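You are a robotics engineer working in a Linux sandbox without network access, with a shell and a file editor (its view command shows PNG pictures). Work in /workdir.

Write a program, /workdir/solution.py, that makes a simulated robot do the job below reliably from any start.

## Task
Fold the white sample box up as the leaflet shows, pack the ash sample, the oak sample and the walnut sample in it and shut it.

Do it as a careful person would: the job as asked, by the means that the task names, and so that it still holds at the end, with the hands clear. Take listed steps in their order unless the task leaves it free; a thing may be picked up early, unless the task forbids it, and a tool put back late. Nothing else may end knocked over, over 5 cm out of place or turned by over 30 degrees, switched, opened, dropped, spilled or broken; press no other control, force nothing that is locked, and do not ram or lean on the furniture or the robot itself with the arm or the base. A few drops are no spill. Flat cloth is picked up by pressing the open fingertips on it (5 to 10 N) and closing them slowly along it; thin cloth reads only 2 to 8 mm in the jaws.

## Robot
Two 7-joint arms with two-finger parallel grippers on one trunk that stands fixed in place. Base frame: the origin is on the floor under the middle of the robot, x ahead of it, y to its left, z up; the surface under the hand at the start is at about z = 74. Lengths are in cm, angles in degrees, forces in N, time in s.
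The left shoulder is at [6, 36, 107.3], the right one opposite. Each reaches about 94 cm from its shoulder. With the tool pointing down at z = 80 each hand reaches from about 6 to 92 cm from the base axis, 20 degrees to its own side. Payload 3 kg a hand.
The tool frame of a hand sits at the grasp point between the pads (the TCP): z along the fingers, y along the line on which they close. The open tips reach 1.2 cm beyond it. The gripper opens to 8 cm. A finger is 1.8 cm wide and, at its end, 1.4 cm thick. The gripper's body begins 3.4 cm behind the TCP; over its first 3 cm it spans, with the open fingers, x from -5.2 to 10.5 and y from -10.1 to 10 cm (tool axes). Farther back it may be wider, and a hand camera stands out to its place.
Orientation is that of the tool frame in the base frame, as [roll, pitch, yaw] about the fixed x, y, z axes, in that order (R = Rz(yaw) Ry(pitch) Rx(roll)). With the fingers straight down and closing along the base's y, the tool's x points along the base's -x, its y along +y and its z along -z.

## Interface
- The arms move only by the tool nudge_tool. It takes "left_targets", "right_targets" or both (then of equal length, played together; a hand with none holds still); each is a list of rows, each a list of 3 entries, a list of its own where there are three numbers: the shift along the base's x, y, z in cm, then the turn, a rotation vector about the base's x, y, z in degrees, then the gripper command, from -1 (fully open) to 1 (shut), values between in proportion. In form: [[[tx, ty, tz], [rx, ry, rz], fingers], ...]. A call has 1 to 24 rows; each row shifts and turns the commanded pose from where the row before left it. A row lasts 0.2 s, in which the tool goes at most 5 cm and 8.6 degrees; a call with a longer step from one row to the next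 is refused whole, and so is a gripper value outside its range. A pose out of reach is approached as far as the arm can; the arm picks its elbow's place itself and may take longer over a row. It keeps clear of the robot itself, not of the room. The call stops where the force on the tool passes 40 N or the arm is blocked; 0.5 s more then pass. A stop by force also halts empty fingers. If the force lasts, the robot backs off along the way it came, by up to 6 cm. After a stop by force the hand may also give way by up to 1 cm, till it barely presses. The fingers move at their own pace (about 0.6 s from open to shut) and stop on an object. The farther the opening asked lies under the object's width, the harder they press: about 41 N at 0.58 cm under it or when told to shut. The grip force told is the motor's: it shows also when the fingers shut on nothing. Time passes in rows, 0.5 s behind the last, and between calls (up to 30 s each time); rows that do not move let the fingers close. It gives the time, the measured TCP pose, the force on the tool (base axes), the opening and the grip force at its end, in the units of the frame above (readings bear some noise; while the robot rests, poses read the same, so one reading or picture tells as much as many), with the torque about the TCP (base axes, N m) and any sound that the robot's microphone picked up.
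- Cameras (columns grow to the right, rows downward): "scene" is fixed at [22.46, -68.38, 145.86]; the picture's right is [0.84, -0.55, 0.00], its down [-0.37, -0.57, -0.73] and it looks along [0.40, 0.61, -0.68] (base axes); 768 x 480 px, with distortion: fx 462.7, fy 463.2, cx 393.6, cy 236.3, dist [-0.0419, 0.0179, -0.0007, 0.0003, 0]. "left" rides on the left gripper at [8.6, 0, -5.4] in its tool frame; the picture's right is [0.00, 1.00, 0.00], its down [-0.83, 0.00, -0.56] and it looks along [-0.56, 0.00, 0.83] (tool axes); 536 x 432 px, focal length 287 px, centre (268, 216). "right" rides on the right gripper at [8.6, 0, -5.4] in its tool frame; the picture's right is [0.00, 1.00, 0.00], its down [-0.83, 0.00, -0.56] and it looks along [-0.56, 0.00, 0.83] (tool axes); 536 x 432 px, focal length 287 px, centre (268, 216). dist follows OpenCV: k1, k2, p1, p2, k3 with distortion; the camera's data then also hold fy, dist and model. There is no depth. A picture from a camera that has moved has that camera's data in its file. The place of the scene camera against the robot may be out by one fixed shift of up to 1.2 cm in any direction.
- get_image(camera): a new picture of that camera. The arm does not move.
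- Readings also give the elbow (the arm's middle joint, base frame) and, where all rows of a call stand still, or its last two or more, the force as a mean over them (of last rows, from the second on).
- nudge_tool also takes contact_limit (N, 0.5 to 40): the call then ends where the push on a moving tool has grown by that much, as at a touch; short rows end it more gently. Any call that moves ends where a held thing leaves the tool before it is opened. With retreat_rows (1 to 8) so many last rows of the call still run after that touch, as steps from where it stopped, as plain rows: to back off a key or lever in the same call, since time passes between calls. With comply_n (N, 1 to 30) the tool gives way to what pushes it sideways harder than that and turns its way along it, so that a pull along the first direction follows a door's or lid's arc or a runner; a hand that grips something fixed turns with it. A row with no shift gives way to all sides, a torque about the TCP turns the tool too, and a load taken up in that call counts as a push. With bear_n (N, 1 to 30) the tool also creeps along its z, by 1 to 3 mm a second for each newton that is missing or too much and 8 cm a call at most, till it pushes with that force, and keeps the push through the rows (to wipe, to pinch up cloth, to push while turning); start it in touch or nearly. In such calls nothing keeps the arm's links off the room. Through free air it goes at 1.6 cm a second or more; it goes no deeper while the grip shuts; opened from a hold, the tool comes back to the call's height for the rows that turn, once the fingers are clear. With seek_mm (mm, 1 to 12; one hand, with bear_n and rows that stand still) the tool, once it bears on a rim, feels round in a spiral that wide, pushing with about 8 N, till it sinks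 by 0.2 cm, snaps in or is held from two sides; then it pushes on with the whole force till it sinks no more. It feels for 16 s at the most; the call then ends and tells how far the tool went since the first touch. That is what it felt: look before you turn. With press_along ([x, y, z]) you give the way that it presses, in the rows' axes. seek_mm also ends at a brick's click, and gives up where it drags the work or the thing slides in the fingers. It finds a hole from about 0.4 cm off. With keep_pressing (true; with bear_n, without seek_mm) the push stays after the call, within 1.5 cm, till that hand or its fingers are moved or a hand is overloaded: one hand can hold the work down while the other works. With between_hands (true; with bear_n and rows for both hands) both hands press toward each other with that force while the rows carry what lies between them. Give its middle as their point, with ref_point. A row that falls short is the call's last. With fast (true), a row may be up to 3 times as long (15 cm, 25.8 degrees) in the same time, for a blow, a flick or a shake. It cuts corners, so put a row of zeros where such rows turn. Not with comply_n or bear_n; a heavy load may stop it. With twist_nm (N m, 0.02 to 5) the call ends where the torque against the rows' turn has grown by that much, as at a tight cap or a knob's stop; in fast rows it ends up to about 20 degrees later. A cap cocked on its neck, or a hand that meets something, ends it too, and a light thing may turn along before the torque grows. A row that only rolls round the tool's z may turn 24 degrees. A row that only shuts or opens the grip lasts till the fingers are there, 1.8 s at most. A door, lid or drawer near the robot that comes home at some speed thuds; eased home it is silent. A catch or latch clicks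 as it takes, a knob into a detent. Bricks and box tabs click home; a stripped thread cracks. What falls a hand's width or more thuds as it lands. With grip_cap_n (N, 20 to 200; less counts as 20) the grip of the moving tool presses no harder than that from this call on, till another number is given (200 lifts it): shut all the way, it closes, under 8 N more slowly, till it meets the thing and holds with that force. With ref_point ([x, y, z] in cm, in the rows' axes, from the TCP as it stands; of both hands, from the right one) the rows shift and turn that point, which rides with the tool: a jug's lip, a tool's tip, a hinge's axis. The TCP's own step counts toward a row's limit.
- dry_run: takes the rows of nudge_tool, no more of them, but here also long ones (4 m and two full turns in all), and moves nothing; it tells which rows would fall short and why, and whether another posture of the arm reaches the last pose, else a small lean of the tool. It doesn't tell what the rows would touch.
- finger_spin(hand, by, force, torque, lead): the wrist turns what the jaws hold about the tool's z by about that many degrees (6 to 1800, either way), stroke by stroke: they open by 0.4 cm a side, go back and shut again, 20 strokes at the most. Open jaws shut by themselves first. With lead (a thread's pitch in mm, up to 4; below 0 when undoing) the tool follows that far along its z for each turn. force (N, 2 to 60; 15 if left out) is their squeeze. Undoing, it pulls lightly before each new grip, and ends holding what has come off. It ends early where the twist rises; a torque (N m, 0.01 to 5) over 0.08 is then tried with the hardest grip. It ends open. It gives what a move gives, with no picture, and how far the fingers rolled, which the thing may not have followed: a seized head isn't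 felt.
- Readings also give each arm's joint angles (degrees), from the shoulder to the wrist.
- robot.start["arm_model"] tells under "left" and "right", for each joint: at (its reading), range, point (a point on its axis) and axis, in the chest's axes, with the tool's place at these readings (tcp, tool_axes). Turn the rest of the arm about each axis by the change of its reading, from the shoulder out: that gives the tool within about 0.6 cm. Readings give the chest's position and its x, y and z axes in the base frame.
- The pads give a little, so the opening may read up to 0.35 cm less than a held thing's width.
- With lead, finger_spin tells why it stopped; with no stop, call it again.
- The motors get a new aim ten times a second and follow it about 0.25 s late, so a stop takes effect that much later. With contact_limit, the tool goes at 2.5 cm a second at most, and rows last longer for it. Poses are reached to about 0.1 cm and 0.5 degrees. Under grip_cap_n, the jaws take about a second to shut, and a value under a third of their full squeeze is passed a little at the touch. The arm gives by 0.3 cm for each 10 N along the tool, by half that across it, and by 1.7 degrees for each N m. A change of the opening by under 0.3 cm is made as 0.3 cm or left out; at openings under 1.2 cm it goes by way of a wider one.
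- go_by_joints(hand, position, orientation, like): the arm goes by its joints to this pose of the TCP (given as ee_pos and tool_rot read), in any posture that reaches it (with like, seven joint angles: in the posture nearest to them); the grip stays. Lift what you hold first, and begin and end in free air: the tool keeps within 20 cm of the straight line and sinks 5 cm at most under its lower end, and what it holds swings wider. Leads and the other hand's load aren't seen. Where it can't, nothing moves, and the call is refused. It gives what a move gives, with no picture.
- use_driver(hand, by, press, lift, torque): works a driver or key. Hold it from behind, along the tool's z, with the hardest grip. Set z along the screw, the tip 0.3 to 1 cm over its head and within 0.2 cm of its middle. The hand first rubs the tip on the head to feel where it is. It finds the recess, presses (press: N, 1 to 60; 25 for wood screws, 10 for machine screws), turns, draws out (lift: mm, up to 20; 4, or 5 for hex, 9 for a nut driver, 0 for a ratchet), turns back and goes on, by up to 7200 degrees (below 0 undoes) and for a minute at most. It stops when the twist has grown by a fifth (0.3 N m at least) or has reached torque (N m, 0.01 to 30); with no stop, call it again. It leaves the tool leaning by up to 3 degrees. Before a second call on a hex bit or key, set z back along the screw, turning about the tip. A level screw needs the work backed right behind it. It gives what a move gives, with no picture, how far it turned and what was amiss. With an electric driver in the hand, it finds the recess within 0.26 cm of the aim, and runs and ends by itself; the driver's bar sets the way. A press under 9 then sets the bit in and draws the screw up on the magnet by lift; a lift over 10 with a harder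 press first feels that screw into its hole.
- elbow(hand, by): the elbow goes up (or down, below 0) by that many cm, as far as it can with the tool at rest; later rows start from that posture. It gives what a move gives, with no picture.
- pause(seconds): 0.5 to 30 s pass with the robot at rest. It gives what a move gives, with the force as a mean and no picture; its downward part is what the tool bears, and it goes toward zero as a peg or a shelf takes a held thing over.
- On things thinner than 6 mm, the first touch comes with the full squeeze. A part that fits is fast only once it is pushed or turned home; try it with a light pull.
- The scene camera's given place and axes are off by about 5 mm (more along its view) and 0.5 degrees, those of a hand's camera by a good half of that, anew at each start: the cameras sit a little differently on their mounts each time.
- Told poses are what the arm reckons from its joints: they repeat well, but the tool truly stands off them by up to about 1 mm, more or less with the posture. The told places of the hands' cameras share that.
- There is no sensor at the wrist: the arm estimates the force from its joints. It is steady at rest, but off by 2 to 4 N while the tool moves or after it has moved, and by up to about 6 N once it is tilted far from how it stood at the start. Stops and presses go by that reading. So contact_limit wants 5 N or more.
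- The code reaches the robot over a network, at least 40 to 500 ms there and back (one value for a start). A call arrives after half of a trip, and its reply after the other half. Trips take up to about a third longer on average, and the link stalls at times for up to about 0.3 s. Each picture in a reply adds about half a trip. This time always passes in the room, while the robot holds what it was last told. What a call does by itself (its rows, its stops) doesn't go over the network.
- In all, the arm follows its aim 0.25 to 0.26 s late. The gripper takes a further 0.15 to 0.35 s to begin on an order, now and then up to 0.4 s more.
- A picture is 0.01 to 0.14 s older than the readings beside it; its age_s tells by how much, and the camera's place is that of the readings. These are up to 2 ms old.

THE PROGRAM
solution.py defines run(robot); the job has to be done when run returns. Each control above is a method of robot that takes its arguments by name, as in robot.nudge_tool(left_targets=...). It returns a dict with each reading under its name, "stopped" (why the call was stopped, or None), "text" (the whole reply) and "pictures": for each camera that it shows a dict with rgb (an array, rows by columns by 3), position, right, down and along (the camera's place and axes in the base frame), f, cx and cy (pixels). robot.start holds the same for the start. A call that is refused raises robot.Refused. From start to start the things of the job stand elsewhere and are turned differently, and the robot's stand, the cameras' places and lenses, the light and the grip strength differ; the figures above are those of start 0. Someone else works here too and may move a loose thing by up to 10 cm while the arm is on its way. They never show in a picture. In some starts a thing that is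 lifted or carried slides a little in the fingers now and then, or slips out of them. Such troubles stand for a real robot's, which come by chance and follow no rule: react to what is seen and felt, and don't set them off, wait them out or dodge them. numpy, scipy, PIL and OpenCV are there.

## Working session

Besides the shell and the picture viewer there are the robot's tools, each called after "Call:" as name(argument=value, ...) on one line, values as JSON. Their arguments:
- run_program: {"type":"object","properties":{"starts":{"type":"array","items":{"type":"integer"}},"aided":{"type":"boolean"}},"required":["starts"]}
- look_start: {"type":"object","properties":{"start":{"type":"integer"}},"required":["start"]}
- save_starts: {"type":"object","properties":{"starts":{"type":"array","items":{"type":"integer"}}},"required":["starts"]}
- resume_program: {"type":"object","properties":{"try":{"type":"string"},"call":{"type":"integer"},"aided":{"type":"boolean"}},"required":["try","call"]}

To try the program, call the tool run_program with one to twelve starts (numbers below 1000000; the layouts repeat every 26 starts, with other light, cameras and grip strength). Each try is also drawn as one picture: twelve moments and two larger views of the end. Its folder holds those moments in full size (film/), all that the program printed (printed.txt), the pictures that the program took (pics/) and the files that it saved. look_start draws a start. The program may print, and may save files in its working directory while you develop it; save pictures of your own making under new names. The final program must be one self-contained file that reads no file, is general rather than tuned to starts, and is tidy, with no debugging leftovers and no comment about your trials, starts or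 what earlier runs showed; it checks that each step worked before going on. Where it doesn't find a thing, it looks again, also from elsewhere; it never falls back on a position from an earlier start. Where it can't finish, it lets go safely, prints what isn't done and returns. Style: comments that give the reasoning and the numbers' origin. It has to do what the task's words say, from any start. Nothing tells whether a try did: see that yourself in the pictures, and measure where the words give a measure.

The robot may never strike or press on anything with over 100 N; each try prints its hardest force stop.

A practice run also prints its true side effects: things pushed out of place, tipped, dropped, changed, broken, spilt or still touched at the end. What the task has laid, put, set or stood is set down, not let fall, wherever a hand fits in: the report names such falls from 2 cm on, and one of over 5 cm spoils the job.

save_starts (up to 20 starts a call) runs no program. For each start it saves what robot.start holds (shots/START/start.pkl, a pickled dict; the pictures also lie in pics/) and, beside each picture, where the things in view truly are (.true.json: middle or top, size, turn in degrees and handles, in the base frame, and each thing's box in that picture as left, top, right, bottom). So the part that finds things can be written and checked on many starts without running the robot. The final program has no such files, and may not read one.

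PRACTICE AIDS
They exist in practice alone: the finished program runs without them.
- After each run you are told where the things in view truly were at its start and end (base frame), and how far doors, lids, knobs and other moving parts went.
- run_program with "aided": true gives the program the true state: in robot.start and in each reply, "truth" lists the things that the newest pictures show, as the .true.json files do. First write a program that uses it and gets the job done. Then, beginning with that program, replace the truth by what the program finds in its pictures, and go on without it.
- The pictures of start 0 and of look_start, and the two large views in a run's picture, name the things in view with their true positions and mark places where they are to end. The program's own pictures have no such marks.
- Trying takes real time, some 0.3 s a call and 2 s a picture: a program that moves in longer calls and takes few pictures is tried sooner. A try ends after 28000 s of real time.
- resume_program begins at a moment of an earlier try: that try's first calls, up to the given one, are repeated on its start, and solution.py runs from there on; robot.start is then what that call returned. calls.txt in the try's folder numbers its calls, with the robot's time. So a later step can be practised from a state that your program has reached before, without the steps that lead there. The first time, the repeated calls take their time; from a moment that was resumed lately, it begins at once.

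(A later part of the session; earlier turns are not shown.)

```bash
cd /workdir && ls -la . src dev && wc -l src/*.py && cat src/a_base.py src/b_model.py
```

```text
.:
total 72
drwxr-xr-x 10 agent agent  4096 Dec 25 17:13 .
drwxr-xr-x 22 root  root   4096 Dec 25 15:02 ..
drwxr-xr-x  2 agent agent  4096 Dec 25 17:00 __pycache__
drwxr-xr-x  2 agent agent  4096 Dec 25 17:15 dev
drwxr-xr-x  2 agent agent  4096 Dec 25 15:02 pics
drwxr-xr-x 39 agent agent  4096 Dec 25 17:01 runs
drwxr-xr-x 28 agent agent  4096 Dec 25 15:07 shots
-rw-r--r--  1 agent agent 21641 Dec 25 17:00 solution.py
drwxr-xr-x  2 agent agent  4096 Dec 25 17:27 src
drwxr-xr-x  3 agent agent  4096 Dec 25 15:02 start0
drwxr-xr-x  2 agent agent  4096 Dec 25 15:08 v

dev:
total 120
drwxr-xr-x  2 agent agent  4096 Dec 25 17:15 .
drwxr-xr-x 10 agent agent  4096 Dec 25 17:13 ..
-rw-r--r--  1 agent agent  2887 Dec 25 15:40 aid.py
-rw-r--r--  1 agent agent  1941 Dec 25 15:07 base0.py
-rw-r--r--  1 agent agent  5154 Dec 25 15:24 base1.py
-rw-r--r--  1 agent agent   650 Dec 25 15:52 both.py
-rw-r--r--  1 agent agent  2158 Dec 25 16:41 fitik.py
-rw-r--r--  1 agent agent  1000 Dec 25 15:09 geo.py
-rw-r--r--  1 agent agent  3016 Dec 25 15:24 kin.py
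-rw-r--r--  1 agent agent   519 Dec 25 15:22 logw.py
-rw-r--r--  1 agent agent   126 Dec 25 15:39 mk.sh
-rw-r--r--  1 agent agent  6132 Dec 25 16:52 mock.py
-rw-r--r--  1 agent agent  1151 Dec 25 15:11 mont.py
-rw-r--r--  1 agent agent  4237 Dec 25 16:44 motion.py
-rw-r--r--  1 agent agent  1414 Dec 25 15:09 rect.py
-rw-r--r--  1 agent agent  1084 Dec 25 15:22 showlog.py
-rw-r--r--  1 agent agent 13800 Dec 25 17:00 steps.py
-rw-r--r--  1 agent agent  1159 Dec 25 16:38 sw2.py
-rw-r--r--  1 agent agent   937 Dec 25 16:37 swiv.py
-rw-r--r--  1 agent agent   198 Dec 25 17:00 t1.py
-rw-r--r--  1 agent agent   840 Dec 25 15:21 top.py
-rw-r--r--  1 agent agent  1407 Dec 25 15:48 top2.py
-rw-r--r--  1 agent agent  1513 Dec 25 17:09 top3.py
-rw-r--r--  1 agent agent  1152 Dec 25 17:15 vt.py

src:
total 76
drwxr-xr-x  2 agent agent  4096 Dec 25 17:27 .
drwxr-xr-x 10 agent agent  4096 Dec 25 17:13 ..
-rw-r--r--  1 agent agent  1624 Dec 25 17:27 a_base.py
-rw-r--r--  1 agent agent  8099 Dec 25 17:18 b_model.py
-rw-r--r--  1 agent agent 10874 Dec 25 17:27 c_vision.py
-rw-r--r--  1 agent agent  7197 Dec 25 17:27 d_motion.py
-rw-r--r--  1 agent agent 35658 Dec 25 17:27 e_job.py
   60 src/a_base.py
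  178 src/b_model.py
  215 src/c_vision.py
  154 src/d_motion.py
  701 src/e_job.py
 1308 total
"""Fold the white sample box as its leaflet shows, pack the three wood samples and shut it.

Lengths are in cm, angles in degrees and forces in N. The box frame has its origin on the table under the
middle of the box's floor. Y points to the front wall, X to the side that lies farther from the robot.
"""
import itertools
import math

import cv2
import numpy as np
from scipy import ndimage, optimize, spatial
from scipy.spatial.transform import Rotation

X, Y, Z = np.eye(3)
TABLE = 74.0  # height of the table top, from the task


class Stuck(Exception):
    """A step that could not be done."""


class Blocked(Exception):
    """A hand met something on its way; worth a new look and another try."""


def vec(*parts):
    return np.array(parts, float)


def norm(v):
    return np.linalg.norm(v, axis=-1)


def sind(angle):
    return np.sin(np.radians(angle))


def cosd(angle):
    return np.cos(np.radians(angle))


def wrap(angle, period=360):
    return (angle + period / 2) % period - period / 2


def turning(axis, angles):
    """Rotation matrices about a unit axis, for one angle or an array of them."""
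    cross = np.cross(np.eye(3), axis)
    angles = np.asarray(angles, float)[..., None, None]
    return np.eye(3) + sind(angles) * cross + (1 - cosd(angles)) * (cross @ cross)


def arc(out, length, angle):
    """Where the end of a strip is, from its crease, when it has been raised from the direction `out`."""
    return length * (out * cosd(angle) + Z * sind(angle))


def span(half, step):
    """Values from -half to half."""
    return step * np.arange(-round(half / step), round(half / step) + 1)


# ---------------------------------------------------------------------------------------------------------
# The things: the box as a tree of hinged panels, and a sample as a block
# ---------------------------------------------------------------------------------------------------------

CARD = 0.3  # thickness of the card; the creases turn about its middle


def both_sides(name, parent, outline):
    """A panel of the far side and its mirror image on the near side."""
    return {f'{side} {name}': (parent.format(side), [(sign * x, y) for x, y in outline])
            for side, sign in (('far', 1), ('near', -1))}


# Each panel's parent and its outline on the flat blank, measured in pictures. An outline begins with the
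# two ends of the panel's crease.
PANELS = {
    **both_sides('side', 'floor', [(9.15, -8.32), (9.15, 8.32), (14.1, 8.32), (14.1, -8.32)]),
    **both_sides('back ear', '{} side', [(9.45, -8.32), (13.9, -8.32), (13.9, -12.2), (12.9, -14.2), (9.45, -14.2)]),
    **both_sides('front ear', '{} side', [(9.45, 8.32), (13.9, 8.32), (13.9, 12.2), (12.9, 14.2), (9.45, 14.2)]),
    'front wall': ('floor', [(-9.15, 8.66), (9.15, 8.66), (9.15, 13.57), (-9.15, 13.57)]),
    'wall top': ('front wall', [(-8.95, 13.57), (8.95, 13.57), (8.95, 14.25), (-8.95, 14.25)]),
    'inner wall': ('wall top', [(-8.95, 14.25), (8.95, 14.25), (8.65, 18.85), (-8.65, 18.85)]),
    'back wall': ('floor', [(-9.15, -8.66), (9.15, -8.66), (9.15, -13.55), (-9.15, -13.55)]),
    'lid': ('back wall', [(-8.68, -13.55), (8.68, -13.55), (8.68, -29.85), (-8.68, -29.85)]),
    **both_sides('wing', 'lid', [(8.68, -29.4), (8.68, -14.25), (10.4, -15.05), (11.8, -16.75), (12.87, -18.9),
                                 (12.87, -27.75)]),
    'flap': ('lid', [(-8.3, -29.85), (8.3, -29.85), (7.15, -34.1), (-7.15, -34.1)]),
}
FLOOR = [(9.15, 8.66), (9.15, -8.66), (-9.15, -8.66), (-9.15, 8.66)]


class Edge:
    """A straight edge of a flat, convex face, with marks along it to be compared with pictures."""

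    def __init__(self, a, b, inside):
        self.middle, self.length = (a + b) / 2, norm(b - a)
        self.along = (b - a) / self.length
        inward = inside - a - self.along * ((inside - a) @ self.along)
        self.inward = inward / norm(inward)
        n = round(self.length)
        points = a + np.outer(np.arange(n) + 0.5, b - a) / max(n, 1)
        # A mark is a point on the edge and two helpers, just along the edge and just inside the face.
        self.marks = points[:, None] + 0.1 * np.array([0 * a, self.along, self.inward])


def edges(outline, z):
    corners = np.c_[outline, np.full(len(outline), z)]
    return [Edge(a, b, corners.mean(0)) for a, b in zip(corners, np.roll(corners, -1, 0))]


def carried(frame, marks):
    rotation, shift = frame
    return np.einsum('nij,mkj->nmki', rotation, marks, optimize=True) + shift[:, None, None]


class Thing:
    """A thing on the table. Its state is x, y, turn and then the angles of its creases, if it has any."""

    NAMES = ['x', 'y', 'turn']

    def __init__(self, *state):
        self.state = np.zeros(len(self.NAMES))
        self.state[:len(state)] = state

    def __getitem__(self, name):
        return self.state[self.NAMES.index(name)]

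    def __setitem__(self, name, value):
        self.state[self.NAMES.index(name)] = value

    @property
    def centre(self):
        return vec(self['x'], self['y'], TABLE)

    @property
    def axes(self):
        return turning(Z, self['turn'])

    def point(self, local):
        return self.centre + np.asarray(local, float) @ self.axes.T

    def local(self, point):
        return (point - self.centre) @ self.axes

    def copy(self):
        return type(self)(*self.state)

    def varied(self, shifts):
        """All the states that the given shifts of single values combine to."""
        grid = np.stack(np.meshgrid(*shifts.values()), -1).reshape(-1, len(shifts))
        states = np.tile(self.state, (len(grid), 1))
        states[:, [self.NAMES.index(name) for name in shifts]] += grid
        return states

    @staticmethod
    def frame(states):
        return turning(Z, states[:, 2]), np.c_[states[:, :2], np.full(len(states), TABLE)]


class Box(Thing):
    NAMES = Thing.NAMES + list(PANELS)
    EDGES = {'floor': edges(FLOOR, CARD / 2), **{name: edges(PANELS[name][1], CARD / 2) for name in PANELS}}

    def frames(self, states):
        """For each panel, the rotations and shifts that carry it from the flat blank to its place."""
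        frames = {'floor': self.frame(states)}
        for i, (name, (parent, _)) in enumerate(PANELS.items()):
            crease = self.EDGES[name][0]
            fold = turning(np.cross(crease.inward, Z), states[:, 3 + i])
            rotation, shift = frames[parent]
            frames[name] = rotation @ fold, shift + np.einsum('nij,nj->ni', rotation, crease.middle - fold @ crease.middle)
        return frames

    def shown_edges(self, panel):
        """A cut edge always shows; a crease only once it is well folded."""
        family = [name for name in PANELS if panel in (name, PANELS[name][0])]
        flat = [self.EDGES[name][0] for name in family if abs(self[name]) < 30]
        return [edge for edge in self.EDGES[panel] if all(norm(edge.middle - c.middle) > 0.6 for c in flat)]

    def marks(self, states, eye, panels=None):
        """Marks round the faces that the panels turn to the eye."""
        frames, marks = self.frames(states), [np.zeros((len(states), 0, 3, 3))]
        for panel in panels or self.EDGES:
            shown = [edge.marks for edge in self.shown_edges(panel)]
            if shown:
                points = carried(frames[panel], np.concatenate(shown))
                normal = frames[panel][0][:, None, None, :, 2]
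                side = np.sign(np.sum((eye - points[:, :1, :1]) * normal, -1, keepdims=True))
                marks.append(points + side * normal * CARD / 2)
        return np.concatenate(marks, 1)

    def hides(self, points, eye):
        """Which of the points lie behind a panel."""
        hidden = np.zeros(len(points), bool)
        for panel, (rotation, shift) in self.frames(self.state[None]).items():
            start, ends = (eye - shift[0]) @ rotation[0], (points - shift[0]) @ rotation[0]
            share = (start[2] - CARD / 2) / (start[2] - ends[:, 2] + 1e-9)
            hits = start + share[:, None] * (ends - start)
            inside = np.all([(hits - edge.middle) @ edge.inward > -0.1 for edge in self.EDGES[panel]], 0)
            hidden |= inside & (share > 0) & (share < 1) & (np.abs(ends[:, 2] - CARD / 2) > 0.6 * CARD)
        return hidden

    @staticmethod
    def contrast(step):
        """How much whiter a face is than what lies beside it: the table and the card's cut edges are brown.

        From wood to card, the logarithm of blue over red rises by about 0.5. Half of that counts in full.
        """
        return step @ vec(-1, 0.35, 1) / 0.25


class Sample(Thing):
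    SIZE = vec(11, 4, 1.7)
    EDGES = edges([(5.5, 2), (-5.5, 2), (-5.5, -2), (5.5, -2)], SIZE[2])

    def marks(self, states, eye, panels=None):
        """Marks round the top, and again round the whole outline, which runs along the foot of the sides in sight."""
        top = carried(self.frame(states), np.concatenate([edge.marks for edge in self.EDGES]))
        facing = np.sum((eye - top[:, :, :1]) * (top[:, :, :1] - top[:, :, 2:]), -1, keepdims=True) > 0
        return np.concatenate([top, top - facing * Z * self.SIZE[2]], 1)

    def gap(self, points):
        """How far points are from the sample, seen from above."""
        return norm(np.maximum(np.abs(self.local(points)) - self.SIZE / 2, 0)[..., :2])

    @property
    def rim(self):
        return self.point([edge.middle + edge.along * edge.length * k for edge in self.EDGES for k in span(0.5, 0.1)])

    def hides(self, points, eye):
        return np.zeros(len(points), bool)

    @staticmethod
    def contrast(step):
        """Any change of colour counts: a sample may be lighter or darker than what it lies on."""
        return norm(step) / 0.3
```

```bash
cd /workdir && cat src/c_vision.py
```

```text
# ---------------------------------------------------------------------------------------------------------
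# Vision: the models' outlines are laid over the hand cameras' pictures
# ---------------------------------------------------------------------------------------------------------

class View:
    """A picture of a hand camera. `mount` corrects the camera's told place: a shift and a turn in its axes."""

    CLEAR_ROWS = 288  # the hand's own fingers show below this row

    def __init__(self, picture, mount):
        self.picture, self.mount = picture, mount
        rgb = cv2.GaussianBlur(np.asarray(picture['rgb'], np.float32), (0, 0), 0.7)
        self.colours = np.log(rgb + 8)  # differences of logarithms don't depend on light or colour cast
        self.told_axes = np.array([picture[axis] for axis in ('right', 'down', 'along')], float).T

    @property
    def eye(self):
        return self.picture['position'] + self.told_axes @ self.mount[:3]

    def project(self, points):
        """The points' pixels, and how many pixels a cm takes there."""
        axes = self.told_axes @ Rotation.from_rotvec(self.mount[3:], degrees=True).as_matrix()
        seen = (points - self.eye) @ axes
        scale = self.picture['f'] / np.maximum(seen[..., 2], 0.1)
        return seen[..., :2] * scale[..., None] + (self.picture['cx'], self.picture['cy']), scale

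    def covers(self, pixels):
        return np.all((pixels > 3) & (pixels < (self.colours.shape[1] - 4, self.CLEAR_ROWS)), -1)

    def colour(self, pixels):
        """Colours at a two-dimensional array of pixels."""
        return cv2.remap(self.colours, pixels.astype(np.float32), None, cv2.INTER_LINEAR, borderMode=cv2.BORDER_REPLICATE)

    def crossings(self, marks):
        """The marks' pixels, the direction across their edges into the face, and the scale."""
        pixels, scale = self.project(marks)
        along, inward = pixels[..., 1, :] - pixels[..., 0, :], pixels[..., 2, :] - pixels[..., 0, :]
        across = along[..., ::-1] * (1, -1) / (norm(along)[..., None] + 1e-9)
        return pixels[..., 0, :], across * np.sign(np.sum(across * inward, -1, keepdims=True)), scale[..., 0]

    def evidence(self, thing, marks, reach):
        """For each mark, from 1 where the thing's edge runs within `reach` cm of it to 0 where none does."""
        pixels, across, scale = self.crossings(marks)
        across = across * np.maximum(reach * scale, 1.5)[..., None]
        inner, outer = pixels + across, pixels - across
        contrast = thing.contrast(self.colour(inner) - self.colour(outer))
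        return np.clip(contrast, -0.5, 1) * (self.covers(inner) & self.covers(outer))

    def in_sight(self, thing, panels=None):
        """The thing's marks as it stands, and which of them this picture should show."""
        marks = thing.marks(thing.state[None], self.eye, panels)[0]
        return marks, self.covers(self.project(marks[:, 0])[0]) & ~thing.hides(marks[:, 0], self.eye)

    def matches(self, thing, reach):
        """The marks that have an edge within `reach` pixels, where that edge is, and the way across it."""
        marks, shown = self.in_sight(thing)
        pixels, across, scale = self.crossings(marks)
        offsets = span(reach + 1.5, 0.25)
        colours = self.colour(pixels[:, None] + offsets[:, None] * across[:, None])
        steps = thing.contrast(colours[:, 12:] - colours[:, :-12])  # over three pixels
        offsets = offsets[6:-6]
        best = np.argmax(steps * (1 - 0.5 * (offsets / reach) ** 2), 1)
        near = np.abs(offsets - offsets[best, None]) <= 2
        peak = np.max(steps * near, 1, keepdims=True)
        weights = near * np.maximum(steps - 0.7 * peak, 1e-9)
        found = pixels + across * (weights @ offsets / weights.sum(1))[:, None]
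        good = np.flatnonzero(shown & (peak[:, 0] > 0.35))
        return good, found[good], across[good]


def scores(views, thing, states, reach, panels=None, every=1):
    """How well each of the states agrees with the views."""
    return np.concatenate([
        sum(view.evidence(thing, thing.marks(part, view.eye, panels)[:, ::every], reach).sum(1) for view in views)
        for part in np.array_split(states, len(states) // 1000 + 1)])


def search(views, thing, shifts, reach, panels=None, every=1):
    """Sets the thing to the best of the states that the shifts lead to."""
    states = thing.varied(shifts)
    thing.state = states[np.argmax(scores(views, thing, states, reach, panels, every))]


def close_in(views, thing, start, panels=None):
    """Searches for the thing's place in ever finer steps; the first step is `start` cm."""
    lever = 20 if isinstance(thing, Box) else 5  # from the middle to the outermost edges
    for step in start / 2.0 ** np.arange(round(math.log2(start / 0.15)) + 1):
        shifts = {'x': span(2 * step, step), 'y': span(2 * step, step), 'turn': span(3, 1) * math.degrees(step / lever)}
        search(views, thing, shifts, step, panels)


def refine(views, thing, names, mounts=()):
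    """Fits the named values of the state, and the cameras' mounts if given, to the edges nearest to the marks.

    Values that the pictures say little about stay where they are, within about 0.5 cm or 3 degrees, and
    the mounts within the 0.3 cm and 0.3 degrees that the task gives for them.
    """
    slots = [thing.NAMES.index(name) for name in names]
    start = np.concatenate([thing.state[slots], *mounts])
    slack = np.r_[[0.5 if name in ('x', 'y') else 3 for name in names], np.full(6 * len(mounts), 0.3)]

    def apply(values):
        for i, mount in enumerate(mounts):
            mount[:] = values[len(slots) + 6 * i:][:6]
        state = thing.state.copy()
        state[slots] = values[:len(slots)]
        return state

    def misfit(values):
        state, parts = apply(values), [(values - start) / slack]
        for view, (good, found, across) in zip(views, matches):
            pixels = view.project(thing.marks(state[None], view.eye)[0, good, 0])[0]
            parts.append(np.sum((pixels - found) * across, 1) / 0.7)  # edges are found to about 0.7 pixels
        return np.concatenate(parts)

    values = start
    for reach in (7, 4, 3) if mounts else (4, 3):
        matches = [view.matches(thing, reach) for view in views]
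        values = optimize.least_squares(misfit, values, loss='cauchy', x_scale=slack, max_nfev=8).x
        thing.state = apply(values)


def agreement(views, thing, panels=None):
    """The share of the edges in sight that the pictures bear out; 0 if less than 8 cm of them is in sight."""
    found = []
    for view in views:
        marks, shown = view.in_sight(thing, panels)
        if shown.any():
            found.extend(view.evidence(thing, marks[None, shown], 0.2)[0] > 0.4)
    return np.mean(found) if len(found) >= 8 else 0.0


def find_blank(views):
    """Searches the table within the arms' reach for the flat blank, lying any way round."""
    box = Box(64, -10, 0)
    search(views, box, {'x': span(22, 2), 'y': span(28, 2), 'turn': span(180, 6)}, 2.0, every=5)
    close_in(views, box, 1.2)
    refine(views, box, Thing.NAMES)
    return box


def samples_in(view, middle, half):
    """The samples that a view shows whole within `half` cm, in x and y, of `middle`."""
    states = Sample(*middle[:2]).varied({'x': span(half[0], 0.8), 'y': span(half[1], 0.8), 'turn': np.arange(0, 180, 10)})
    states = states[view.covers(view.project(Thing.frame(states)[1])[0])]
    if not len(states):
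        return []
    rating, found = scores([view], Sample(), states, 0.6, every=3), []
    for _ in range(15):
        sample = Sample(*states[np.argmax(rating)])
        rating[norm(states[:, :2] - sample.state[:2]) < 2] = -np.inf
        close_in([view], sample, 0.6)
        refine([view], sample, Thing.NAMES)
        face = sample.point([(x, y, Sample.SIZE[2]) for x in span(4.5, 0.5) for y in span(1, 0.5)])
        colours = view.colour(view.project(face)[0][None])[0]
        # The white label covers about a quarter of the top; even on the pale ash it is bluer by 0.12.
        wood, label = np.percentile(colours[:, 2] - colours[:, 0], (25, 88))
        sample.fit, sample.shade = agreement([view], sample), np.median(colours[:, 1])
        if sample.fit > 0.77 and label - wood > 0.08 and view.covers(view.project(sample.rim)[0]).all():
            found.append(sample)
    return distinct(found)


def distinct(samples):
    """Of finds that overlap, only the one that fits best."""
    kept = []
    for sample in sorted(samples, key=lambda sample: -sample.fit):
        spine = sample.point(np.outer(span(4, 1), X))
        if all(other.gap(spine).min() > 0.5 for other in kept):
            kept.append(sample)
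    return kept


def table_grid(xs, ys):
    return np.stack(np.meshgrid(xs, ys, [TABLE], indexing='ij'), -1)[:, :, 0]


def off_blank(view, box, grid, margin):
    """Which points of a grid on the table the view shows, at least `margin` cells clear of the blank."""
    covered = box.hides(grid.reshape(-1, 3) - 0.1 * Z, view.eye).reshape(grid.shape[:2])
    return view.covers(view.project(grid)[0]) & ~ndimage.maximum_filter(covered, 2 * margin + 1)


def find_table_edge(views, box):
    """The x of the table's front edge, which runs along y: the last long line that the views agree on.

    Lines on the floor lie far lower, so views from different x don't agree on them.
    """
    xs, lines = np.arange(30, box['x'], 0.2), []
    grid = table_grid(xs, np.arange(-55, 33, 0.4))
    for view in views:
        colours, shown = view.colour(view.project(grid)[0]), off_blank(view, box, grid, 4)
        steps = [(b - a)[both] for a, b, both in zip(colours, colours[2:], shown[:-2] & shown[2:])]
        # The grain of the top gives steps of up to 0.07, its edge 0.2 and more.
        lines.append(xs[1:-1][[len(step) > 40 and norm(np.median(step, 0)) > 0.11 for step in steps]])
    agreed = [(a + b) / 2 for a, b in itertools.product(*lines) if abs(a - b) < 1.2]
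    return max(agreed, default=None)


def find_obstacles(views, box, edge):
    """Points of the table behind the blank that the leaflet or other grey things cover in all views of them."""
    grid = table_grid(np.arange(edge + 25, 104, 0.4), np.arange(-65, 45, 0.4))
    grey, bare = np.zeros((2, *grid.shape[:2]), bool)
    for view in views:
        colours, shown = view.colour(view.project(grid)[0]), off_blank(view, box, grid, 2)
        blue = colours[..., 2] - colours[..., 0]
        if shown.any():
            wooden = blue < np.percentile(blue[shown], 15) + 0.3
            grey, bare = grey | shown & ~wooden, bare | shown & wooden
    # Patches under 5 cm across are samples or their labels.
    patches, _ = ndimage.label(grey & ~bare)
    large = np.unique(patches[ndimage.minimum_filter(patches > 0, 12)])
    return grid[np.isin(patches, large)][:, :2]
```

```bash
cd /workdir && cat src/d_motion.py
```

```text
# ---------------------------------------------------------------------------------------------------------
# Motion
# ---------------------------------------------------------------------------------------------------------

TIP = 1.2  # the fingertips reach this far beyond the TCP
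FINGER_HALF_WIDTH = 0.9
FINGER_THICKNESS = 1.4
OPEN = 8.0
NARROW = 1.3  # for touching things: fingers that press on each other jolt when they meet the table


class Pose:
    """A tool pose: its place, its turn about the upright, and how far the hand's body leans toward x and y.

    At yaw 0 the fingers close along y and the camera is on the robot's side of the hand.
    """

    def __init__(self, p, yaw=0.0, lean=(0, 0)):
        self.p, self.yaw, self.lean = np.array(p, float), float(yaw), np.array(lean, float)[:2]

    @property
    def axes(self):
        tilt = Rotation.from_rotvec([-self.lean[1], self.lean[0], 0], degrees=True).as_matrix()
        return tilt @ turning(Z, self.yaw) @ np.diag([-1.0, 1.0, -1.0])

    def __add__(self, shift):
        return Pose(self.p + shift, self.yaw, self.lean)

    def at_height(self, z):
        return Pose((self.p[0], self.p[1], z), self.yaw, self.lean)

    def by(self, part):
        """The pose that puts this part of the hand, given in the tool's frame, where the TCP was."""
        return self + -(self.axes @ part)

    def toward(self, other, share):
        return Pose(self.p + share * (other.p - self.p), self.yaw + share * (other.yaw - self.yaw),
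                    self.lean + share * (other.lean - self.lean))


class Hand:
    """One arm. `pose` follows the commanded pose, since the robot takes rows as steps from that."""

    def __init__(self, robot, name):
        self.robot, self.name, self.reply = robot, name, robot.start
        self.side = 1 if name == 'left' else -1
        self.shoulder = vec(6, 36 * self.side, 107.3)
        self.outward = -90 * self.side  # the yaw that turns the camera away from the other hand
        self.mount = np.zeros(6)
        self.opening = self.width
        self.pose = Pose((0, 0, 0))
        self.take_stock()

    def read(self, what):
        return np.array(self.reply[f'{self.name}_{what}'], float)

    @property
    def width(self):
        return float(self.read('gripper_width'))

    def take_stock(self):
        """Takes the measured pose for the commanded one."""
        axes = Rotation.from_euler('xyz', self.read('tool_rot'), degrees=True).as_matrix()
        up = -axes[:, 2]
        lean = up[:2] * math.degrees(math.atan2(norm(up[:2]), up[2])) / max(norm(up[:2]), 1e-9)
        twist = Pose(up, 0, lean).axes.T @ axes
        yaw = -math.degrees(math.atan2(twist[1, 0], twist[0, 0]))
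        self.pose = Pose(self.read('ee_pos'), self.pose.yaw + wrap(yaw - self.pose.yaw), lean)

    def view(self):
        return View(self.robot.get_image(camera=self.name)['pictures'][self.name], self.mount)

    def reaches(self, pose):
        """By the arm's model the wrist lies 20.7 cm up the tool's axis and 8.8 cm off it, at most 71.9 cm from
        the shoulder. The last centimetre is left out, as the elbow straightens fast there."""
        up = -pose.axes[:, 2]
        way = self.shoulder - pose.p - 20.7 * up
        return math.hypot(norm(way - up * (way @ up)) - 8.8, way @ up) < 70.8

    def reaching_for(self, point):
        """A pose with the fingertips' lowest edge at the point, leaning toward the shoulder no more than it must.

        Beyond 28 degrees the camera would come down on the table.
        """
        way = (point - self.shoulder)[:2]
        yaw = math.degrees(math.atan2(way[1], way[0]))
        poses = (Pose(point, yaw, -lean * way / norm(way)).by((FINGER_HALF_WIDTH, 0, TIP)) for lean in range(0, 29, 4))
        return next((pose for pose in poses if self.reaches(pose)), None)

    def move(self, *way, step=4.0, opening=None, **options):
        """Goes through the poses in rows of at most `step` cm. Tells whether nothing stopped it."""
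        self.opening = self.opening if opening is None else opening
        grip = float(np.clip(1 - 2 * self.opening / OPEN, -1, 1))
        stops = [self.pose]
        for goal in way or [self.pose]:
            start = stops[-1]
            turn = math.hypot(goal.yaw - start.yaw, norm(goal.lean - start.lean))
            n = max(1, math.ceil(max(norm(goal.p - start.p) / step, turn / 7.5) - 1e-9))
            stops += [start.toward(goal, (i + 1) / n) for i in range(n)]
        rows = [[(b.p - a.p).tolist(), Rotation.from_matrix(b.axes @ a.axes.T).as_rotvec(degrees=True).tolist(), grip]
                for a, b in zip(stops, stops[1:])]
        for i in range(0, len(rows), 24):
            self.reply = self.robot.nudge_tool(**{self.name + '_targets': rows[i:i + 24]}, **options)
            free = not self.reply['stopped'] and 'short by' not in self.reply['text']
            self.pose = stops[min(i + 24, len(rows))]
            if not free:
                break
        if not free or 'bear_n' in options:
            self.take_stock()
        return free

    def press(self, newtons, along, *way, settle=0, **options):
        """Builds up a push during `settle` still rows and keeps it along the way."""
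        return self.move(*[self.pose] * settle, *way, bear_n=newtons, press_along=along.tolist(), **options)

    def wait(self, seconds):
        self.reply = self.robot.pause(seconds=seconds)

    def rise(self, height):
        """Goes straight up till the TCP is at least this high over the table."""
        if self.pose.p[2] < TABLE + height - 0.2:
            self.move(self.pose.at_height(TABLE + height))
            self.take_stock()  # a hand that was pressing had been commanded deeper than it stood

    def swing(self, goal):
        """Goes by the joints into a posture with the elbow out, where the wrist is far from its singular pose.

        The elbow drifts during long straight moves, so each new approach starts from here.
        """
        angles = Rotation.from_matrix(goal.axes).as_euler('xyz', degrees=True)
        like = [-55, 55, 62, 135, -70, 42, 50 + self.side * goal.yaw]
        try:
            self.reply = self.robot.go_by_joints(hand=self.name, position=goal.p.tolist(),
                                                 orientation=angles.tolist(), like=like)
        except self.robot.Refused:
            return  # nothing has moved, and the straight way is left
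        self.pose = goal
        self.take_stock()

    def go(self, goal, opening=None, over=11):
        """Rises to `over` cm above the table, crosses, and comes down gently. Tells whether it got there."""
        above = goal.at_height(max(TABLE + over, goal.p[2]))
        self.rise(above.p[2] - TABLE)
        if norm(above.p - self.pose.p) > 6:
            self.swing(above + vec(0, 4 * self.side, 2))  # a little away from the other hand
        if not self.move(above, opening=opening, step=2.5):
            return False
        return above.p[2] - goal.p[2] < 0.05 or self.move(goal, step=1.0, contact_limit=12)

    def withdraw(self):
        """Waits high up on its own side."""
        self.go(Pose((48, 34 * self.side, TABLE + 28), self.outward / 2))
```

```bash
cd /workdir && sed -n 1,380p src/e_job.py
```

```text
# ---------------------------------------------------------------------------------------------------------
# The job
# ---------------------------------------------------------------------------------------------------------

class Rim:
    """The free edge of a panel, and the poses in which a finger meets it.

    A flat panel offers nothing to get under. But the pad, pushed hard against the cut edge, takes it along
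    by friction as it rises, and a crease that has been bent once keeps a little of the bend.
    """

    def __init__(self, job, hand, crease, out, length, yaw, lean=(0, 0), opening=OPEN):
        self.job, self.hand, self.crease, self.out, self.length = job, hand, vec(*crease, 0), out, length
        self.yaw, self.lean, self.opening = yaw, vec(*lean), opening
        facing = out @ Pose(out, yaw).axes
        if abs(facing[1]) > 0.5:
            # The outer finger's pad does the work. A slight outward tilt keeps the inner finger off the card.
            self.part, self.tilt = vec(0, facing[1] * opening / 2, TIP), 2.5
        else:
            self.part, self.tilt = vec(-facing[0] * FINGER_HALF_WIDTH, 0, TIP), 0.0

    def pose(self, offset, tilt):
        return self.job.at(self.crease + offset, self.yaw, self.lean + tilt * self.out[:2], self.part)

    def meeting(self, angle, off=0.0, tilt=0.0):
        """Up to 90 degrees the finger pushes on the edge, 0.9 cm above its tip; from there its tip is on the face."""
        if angle <= 90:
            offset = arc(self.out, self.length, angle) - 0.9 * Z + self.out * (CARD / 2 * sind(angle) + off)
        else:
            offset = arc(self.out, self.length - 0.9, angle) + arc(self.out, CARD / 2 + off, angle - 90)
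        return self.pose(offset + Z * CARD / 2, tilt)

    def touch_down(self, over):
        """Sets the finger down beside the edge. Tells whether the table is there; if not, it goes below the edge."""
        start = self.pose(self.out * (self.length + 0.6), self.tilt)
        if not self.hand.go(start + 0.8 * Z, self.opening, over):
            raise Blocked
        if self.hand.move(start + -0.9 * Z, step=0.15, contact_limit=5):
            return False
        self.hand.move(self.hand.pose + -0.08 * Z)  # the card is only 0.3 cm thick, so every tenth counts
        return True

    def prise(self, push, angles, radius=None):
        """Pushes on the edge and rises along its arc. Tells whether the edge still pushed back at the end."""
        hand, out, radius = self.hand, self.job.box.axes @ self.out, radius or self.length
        idle = hand.read('wrist_force') @ out
        hand.press(push, -out, settle=10)
        for start, end in zip((0, *angles), angles):
            # The push is kept up by creeping, which has to keep pace: under 1 cm a second while the edge is low.
            pace = (0.14 if end <= 30 else 0.25) * (radius / 4.5) ** 0.6
            steps = np.linspace(start, end, math.ceil(radius * math.radians(end - start) / pace) + 1)[1:]
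            crease = hand.pose + -arc(out, radius, start)
            hand.press(push, -out, *[crease + arc(out, radius, angle) for angle in steps])
            held = hand.read('wrist_force') @ out - idle > 0.4 * push
            if not held and push > 12:  # gentler pushes are lost in the force reading's error
                break
        return held

    def back_off(self):
        self.hand.move(self.pose(self.out * (self.length + 0.6), self.tilt).at_height(self.hand.pose.p[2]), step=1.5)

    def lift(self, overhangs=False):
        """Raises the flat panel to about 50 degrees and stays on it."""
        if overhangs:
            self.tilt = 10  # below an edge that overhangs the table, the pad can lean in under it
        if self.touch_down(11):
            # A crease resists most at about 15 degrees. Hard passes break it, until one doesn't slip.
            for push in (16, 17, 18, 19):
                held = self.prise(push, (15, 29))
                self.back_off()
                self.touch_down(0)
                if held:
                    break
        self.prise(10, (25, 48))

    def meet(self, angle):
        """Sets the finger behind a panel that already stands up."""
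        self.tilt = 0.0
        if not self.hand.go(self.meeting(angle, 1.0), self.opening):
            raise Blocked

    def fold(self, start, goal, seconds, tilt=0.0):
        """Pushes the panel over, holds it there, and follows it back.

        A crease springs back to half of the fold, or to 0.6 of it after being held for 12 s.
        """
        way = [self.meeting(start + share * (goal - start), 0, self.tilt + share * (tilt - self.tilt))
               for share in np.linspace(0, 1, 12)]
        if self.hand.move(*way, step=0.7, contact_limit=20) and seconds:
            self.hand.wait(seconds)
        self.hand.move(*[self.meeting(angle, 0.7, tilt) for angle in np.linspace(goal, 0.5 * goal, 6)], step=1.5)


class Job:
    WORK_Y = -4.0  # with the box's floor here, each hand reaches all that it has to
    # The lowest corners of the hand's body and of its camera, in the tool's frame
    HAND = np.array([(x, y, -3.4) for x in (-3.2, 3.2) for y in span(10, 2.5)]
                    + [(-5.2, 0, -4.3), (10.5, -2, -3.6), (10.5, 2, -3.6)])

    def __init__(self, robot):
        self.left, self.right = Hand(robot, 'left'), Hand(robot, 'right')
        self.box = self.edge = self.obstacles = self.work_x = None
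        self.samples = []

    def at(self, point, yaw, lean=(0, 0), part=(0, 0, TIP)):
        """The pose that puts a part of the hand, by default the fingertips, at a point of the box's frame."""
        return Pose(self.box.point(point), yaw + self.box['turn'], self.box.axes[:2, :2] @ lean).by(part)

    def achieve(self, what, done, act, check, tries=4):
        """Acts and checks until it's done."""
        for _ in range(tries):
            if done():
                return
            try:
                act()
            except Blocked:
                pass  # something wasn't where it had been seen, which the check will show
            check()
        if not done():
            raise Stuck(what)

    # ----- Looking ---------------------------------------------------------------------------------------

    def survey(self):
        """Finds the blank, the table's edge and what stands behind the blank."""
        for shift in (0, -3, 4):
            near, far = [], []
            for hand, x in ((self.right, 45.5), (self.left, 41.5)):
                for views, place in ((far, (68, 21, 104)), (near, (x, 21, 108))):
                    hand.go(Pose(vec(1, hand.side, 1) * place + vec(shift, 0, abs(shift))), OPEN)
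                    views.append(hand.view())
            self.box = find_blank(near + far)
            self.edge = find_table_edge(near, self.box)
            if self.edge and max(agreement([view], self.box) for view in near + far) > 0.5:
                break
        else:
            raise Stuck('finding the blank and the edge of the table')
        self.obstacles = spatial.KDTree(np.r_[find_obstacles(far, self.box, self.edge), [[200, 0]]])
        # The near side and wing are best lifted where they overhang the table, by 3 and 2 cm. If that
        # would cramp the arms, they lie on it instead, with room for a finger beside them.
        self.work_x = self.edge + (11 if self.edge > 42 else 17.5)

    def has_room(self, pose, opening, samples=()):
        """Whether the hand fits in there. The leaflet leans back by over 0.4 cm for each cm of height."""
        fingers = [(x, sign * (opening / 2 + y), TIP) for x in (-0.9, 0.9) for y in (0, 1.7) for sign in (-1, 1)]
        points = pose.p + np.r_[fingers, self.HAND] @ pose.axes.T
        shifted = points - 0.4 * np.outer(points[:, 2] - TABLE, X)
        return (self.obstacles.query(shifted[:, :2])[0].min() > 1.0
                and all(sample.gap(points[:len(fingers)]).min() > 0.4 for sample in samples))

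    def fit(self, view, panels=()):
        """Brings the model up to date: its place and the angles of the given panels. Tells whether it fits."""
        families = {name: [name] for name in panels}
        for name, (parent, _) in PANELS.items():
            for family in families.values():
                if parent in family:
                    family.append(name)
        still = [name for name in Box.EDGES if not any(name in family for family in families.values())]
        for moved in (False, True):
            box = self.box.copy()
            if moved:
                search([view], box, {'x': span(15, 1.5), 'y': span(15, 1.5), 'turn': span(40, 4)}, 1.5, still, every=3)
            close_in([view], box, 1.2 if moved else 0.6, still)
            for name in panels:
                search([view], box, {name: np.arange(0, 125, 1.0) - box[name]}, 0.12, families[name])
            refine([view], box, Thing.NAMES + list(panels))
            if agreement([view], box) > 0.3:
                self.box = box
                return True
        return False

    def look(self, hand, y, *panels, height=19):
        """Looks at the box from over its middle line, the camera 8.6 cm farther out than `y`."""
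        for back, up in ((0, 0), (5, 6), (10, 12)):
            pose = self.at((0, y + back * hand.side, height + up), hand.outward)
            hand.rise(height + up)
            hand.move(pose)
            if self.fit(hand.view(), panels):
                return
        raise Stuck('finding the box again')

    def overlook(self):
        """Finds the flat blank again, from high enough to see all of it."""
        for y in (0, -12):
            self.right.go(Pose(self.box.point((0, -7, 32)) + vec(-9, y, 0)), over=32)
            if self.fit(self.right.view()):
                return
        raise Stuck('finding the blank again')

    def calibrate(self):
        """Finds how the cameras really sit, from views of the flat blank with the hands turned two ways."""
        for _ in range(3):
            views = []
            for hand, across, along in ((self.right, -12, -25), (self.left, 0, 12)):
                for pose in (self.at((-9, across, 30), 0), self.at((0, along, 22), hand.outward)):
                    hand.go(pose, OPEN)
                    views.append(hand.view())
                hand.withdraw()
            close_in(views, self.box, 0.6)
            for _ in range(2):
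                refine(views, self.box, Thing.NAMES, [self.left.mount, self.right.mount])
            if min(agreement([view], self.box) for view in views) > 0.55:
                return
            self.left.mount[:] = self.right.mount[:] = 0
            self.place_blank()  # the views disagree: the blank has been moved meanwhile
        raise Stuck('measuring the blank')

    def find_samples(self, count):
        """Looks from more and more places until it has seen so many samples on the table."""
        found = []
        for x, y in ((self.edge + 7.5, 22), (70, 16), (self.edge + 4, 12), (62, 30), (78, 20), (58, 8)):
            self.left.go(Pose((x, y, TABLE + 29)), over=29)
            seen = samples_in(self.left.view(), (self.edge + 29, 12), (30, 36))
            outside = [sample for sample in seen if max(np.abs(self.box.local(sample.centre))) > 9]
            found = distinct(found + outside)
            if len(found) >= count:
                self.samples = found[:count]
                return
        raise Stuck('finding the samples')

    # ----- Making room -----------------------------------------------------------------------------------

    @staticmethod
    def grasp(sample):
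        """Across the sample's middle, where it hangs level, with the fingertips 0.5 cm over what it lies on."""
        return Pose(sample.centre + (0.5 + TIP) * Z, wrap(sample['turn'] + 60, 180) - 60)

    def can_grasp(self, sample, others):
        grasp = self.grasp(sample)
        return self.left.reaches(grasp) and self.has_room(grasp, 5.6, others)

    def others(self, sample):
        return [other for other in self.samples if other is not sample]

    def is_parked(self, sample, others):
        """Clear of the blank's working place and of the finger that lifts its front wall, and ready to be taken."""
        return sample.rim[:, 1].min() > self.WORK_Y + 23 and self.can_grasp(sample, others)

    def parking_place(self, sample):
        """The free place nearest to the table's edge, just beside where the blank will lie."""
        others = self.others(sample)
        for x in np.arange(self.edge + 6, 82):
            for y, turn in ((29.5, 90), (27, 0), (35, 0)):
                place = Sample(x + (0 if turn else 3.5), self.WORK_Y + y, turn)
                if self.is_parked(place, others) and all(other.gap(place.rim).min() > 4 for other in others):
                    return place
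        return None

    def pick(self, sample, floor=0.0):
        """Takes a sample, after a last look from just above it. Tells whether it's in the hand."""
        hand = self.left
        hand.go(self.grasp(sample) + 12 * Z, 5.6)
        seen = [new for new in samples_in(hand.view(), sample.centre, (1.6, 1.6))
                if abs(wrap(new['turn'] - sample['turn'], 180)) < 10 and norm(new.centre - sample.centre) < 2.5]
        if not seen:
            return False
        grasp = self.grasp(seen[0]) + floor * Z
        grasp.yaw = hand.pose.yaw + wrap(grasp.yaw - hand.pose.yaw, 180)
        hand.move(grasp + 6 * Z)
        if hand.move(grasp, step=0.8, contact_limit=10):
            hand.move(opening=0, grip_cap_n=200)
            if self.holds_sample():
                return True
            hand.move(opening=5.6)
        hand.rise(11)
        return False

    def holds_sample(self):
        return abs(self.left.width - 3.9) < 0.4

    def carry(self, *way):
        """Tells whether the sample is still in the hand at the end of the way."""
        return all(self.left.move(pose, step=1.5) and self.holds_sample() for pose in way)

    def set_down(self, pose):
        """Lowers the sample till it touches, and lets go only if it lies flat there."""
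        hand = self.left
        free = hand.move(pose + 1.0 * Z, step=1.0, contact_limit=10)
        if free and hand.move(pose + -0.15 * Z, step=0.3, contact_limit=6) or hand.pose.p[2] < pose.p[2] + 0.6:
            hand.move(opening=4.5)
            return True
        return False

    def bring(self, sample, goal, over, floor=0.0):
        """Brings a sample to the goal, no higher than it must. If that is in the way, it goes back where it was."""
        hand = self.left
        if self.pick(sample, floor):
            start = hand.pose
            if not (self.carry(start + over * Z, goal + over * Z) and self.set_down(goal)) and self.holds_sample():
                self.carry(hand.pose.at_height(start.p[2] + over), start + over * Z)
                self.set_down(start) or hand.move(opening=4.5)
            hand.rise(11)

    def drag(self, sample):
        """Slides a sample that can't be taken where it lies toward the hand's shoulder, a fingertip on its top."""
        hand = self.left
        spine = sample.point(np.outer(span(3.5, 0.5), X) + Z * Sample.SIZE[2])
        for point in sorted(spine, key=lambda point: norm(point - hand.shoulder)):
            pose = hand.reaching_for(point)
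            if pose and self.has_room(pose, NARROW):
                goal = vec(max(self.edge + 14, 66), self.WORK_Y + 26, point[2])
                way = (goal - point) * min(1, 13 / norm(goal - point))
                if hand.go(pose + 1.2 * Z, NARROW) and not hand.move(pose + -0.6 * Z, step=0.2, contact_limit=5):
                    hand.press(7, -Z, *[hand.pose + way * share for share in np.linspace(0, 1, 18)[1:]], settle=3)
                hand.rise(11)
                return
        raise Stuck('reaching a sample')

    def clear_table(self):
        """Sets the samples down beside the place where the box will be folded."""
        def in_the_way():
            loose = [sample for sample in self.samples if not self.is_parked(sample, self.others(sample))]
            return sorted(loose, key=lambda sample: norm(sample.centre - self.left.shoulder))

        def move_one():
            for sample in in_the_way() + self.samples:
                place = self.can_grasp(sample, self.others(sample)) and self.parking_place(sample)
                if place and (sample in in_the_way() or place['x'] < sample['x'] - 3):
                    return self.bring(sample, self.grasp(place), over=2.8)
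                if sample is in_the_way()[-1] and any(not self.can_grasp(s, self.others(s)) for s in in_the_way()):
                    return self.drag(next(s for s in in_the_way() if not self.can_grasp(s, self.others(s))))

        self.right.withdraw()
        self.find_samples(3)
        self.achieve('making room', lambda: not in_the_way(), move_one, lambda: self.find_samples(3), tries=12)
        self.left.withdraw()

    def misplacement(self, box):
        """How far the blank's two ends are from their working place in x, and its floor in y."""
        ends = box.point([(0, 12, 0), (0, -28, 0)])
        return vec(*(ends[:, 0] - self.work_x), box['y'] - self.WORK_Y)

    def pushes(self):
        """The ways in which a finger could push the blank, each as the hand, its poses and the blank's last place.

        A thin sheet that is pushed off its middle slides and turns; the lever is set against the sheet's
        mean square radius, 210 cm2 about a point 7 cm behind the floor's middle.
        """
        spots = [((x * sign, y), X * sign) for sign in (1, -1)
                 for x, y in ((8.8, 17.5), (14.1, 6), (14.1, -2), (14.0, -7), (13.9, -10), (12.9, -21), (12.9, -25.5))]
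        spots += [((x, -34.1), -Y) for x in (-4, 0, 4)] + [((0, 18.85), Y)]
        for spot, out in spots:
            spot, box = vec(*spot, 0), self.box.copy()
            hand = self.left if box.point(spot)[1] > 0 else self.right
            first = hand.reaching_for(box.point(spot + 3 * out))
            if first is None:
                continue
            axes = Pose(spot, first.yaw).axes

            def finger(box, off):
                facing = box.axes @ out @ axes
                stand_off = FINGER_HALF_WIDTH * abs(facing[0]) + (NARROW / 2 + FINGER_THICKNESS) * abs(facing[1])
                middle = box.point(spot + out * (stand_off + off))
                return Pose(middle + axes[:, 0] * FINGER_HALF_WIDTH, first.yaw, first.lean).by((FINGER_HALF_WIDTH, 0, TIP))

            way = [finger(box, 1.3), finger(box, 0)]
            # A leaning finger's far edge is off the table, so it can only draw the blank toward the robot.
            draws = (box.axes @ out) @ axes[:, 0] < -0.5
            if not (self.has_room(way[0], NARROW, self.samples) and (draws or not first.lean.any())):
                continue
            lever = np.cross(spot + 7 * Y, -out)[2]
            slide = 0.5 / (1 + lever ** 2 / 210)
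            for _ in range(30):
                middle = box.point(-7 * Y - slide * out)
                box['turn'] += math.degrees(slide * lever / 210)
                box.state[:2] = (middle + box.axes @ Y * 7)[:2]
                way.append(finger(box, 0))
                if not hand.reaches(way[-1]):
                    break
                yield hand, way.copy(), box.copy()

    def push_blank(self):
        """Makes the push that brings the blank nearest to its working place."""
        choice = min(self.pushes(), key=lambda push: norm(self.misplacement(push[2])), default=None)
        if choice is None:
            raise Stuck('getting at the blank')
        hand, way, box = choice
        if hand is self.left:
```

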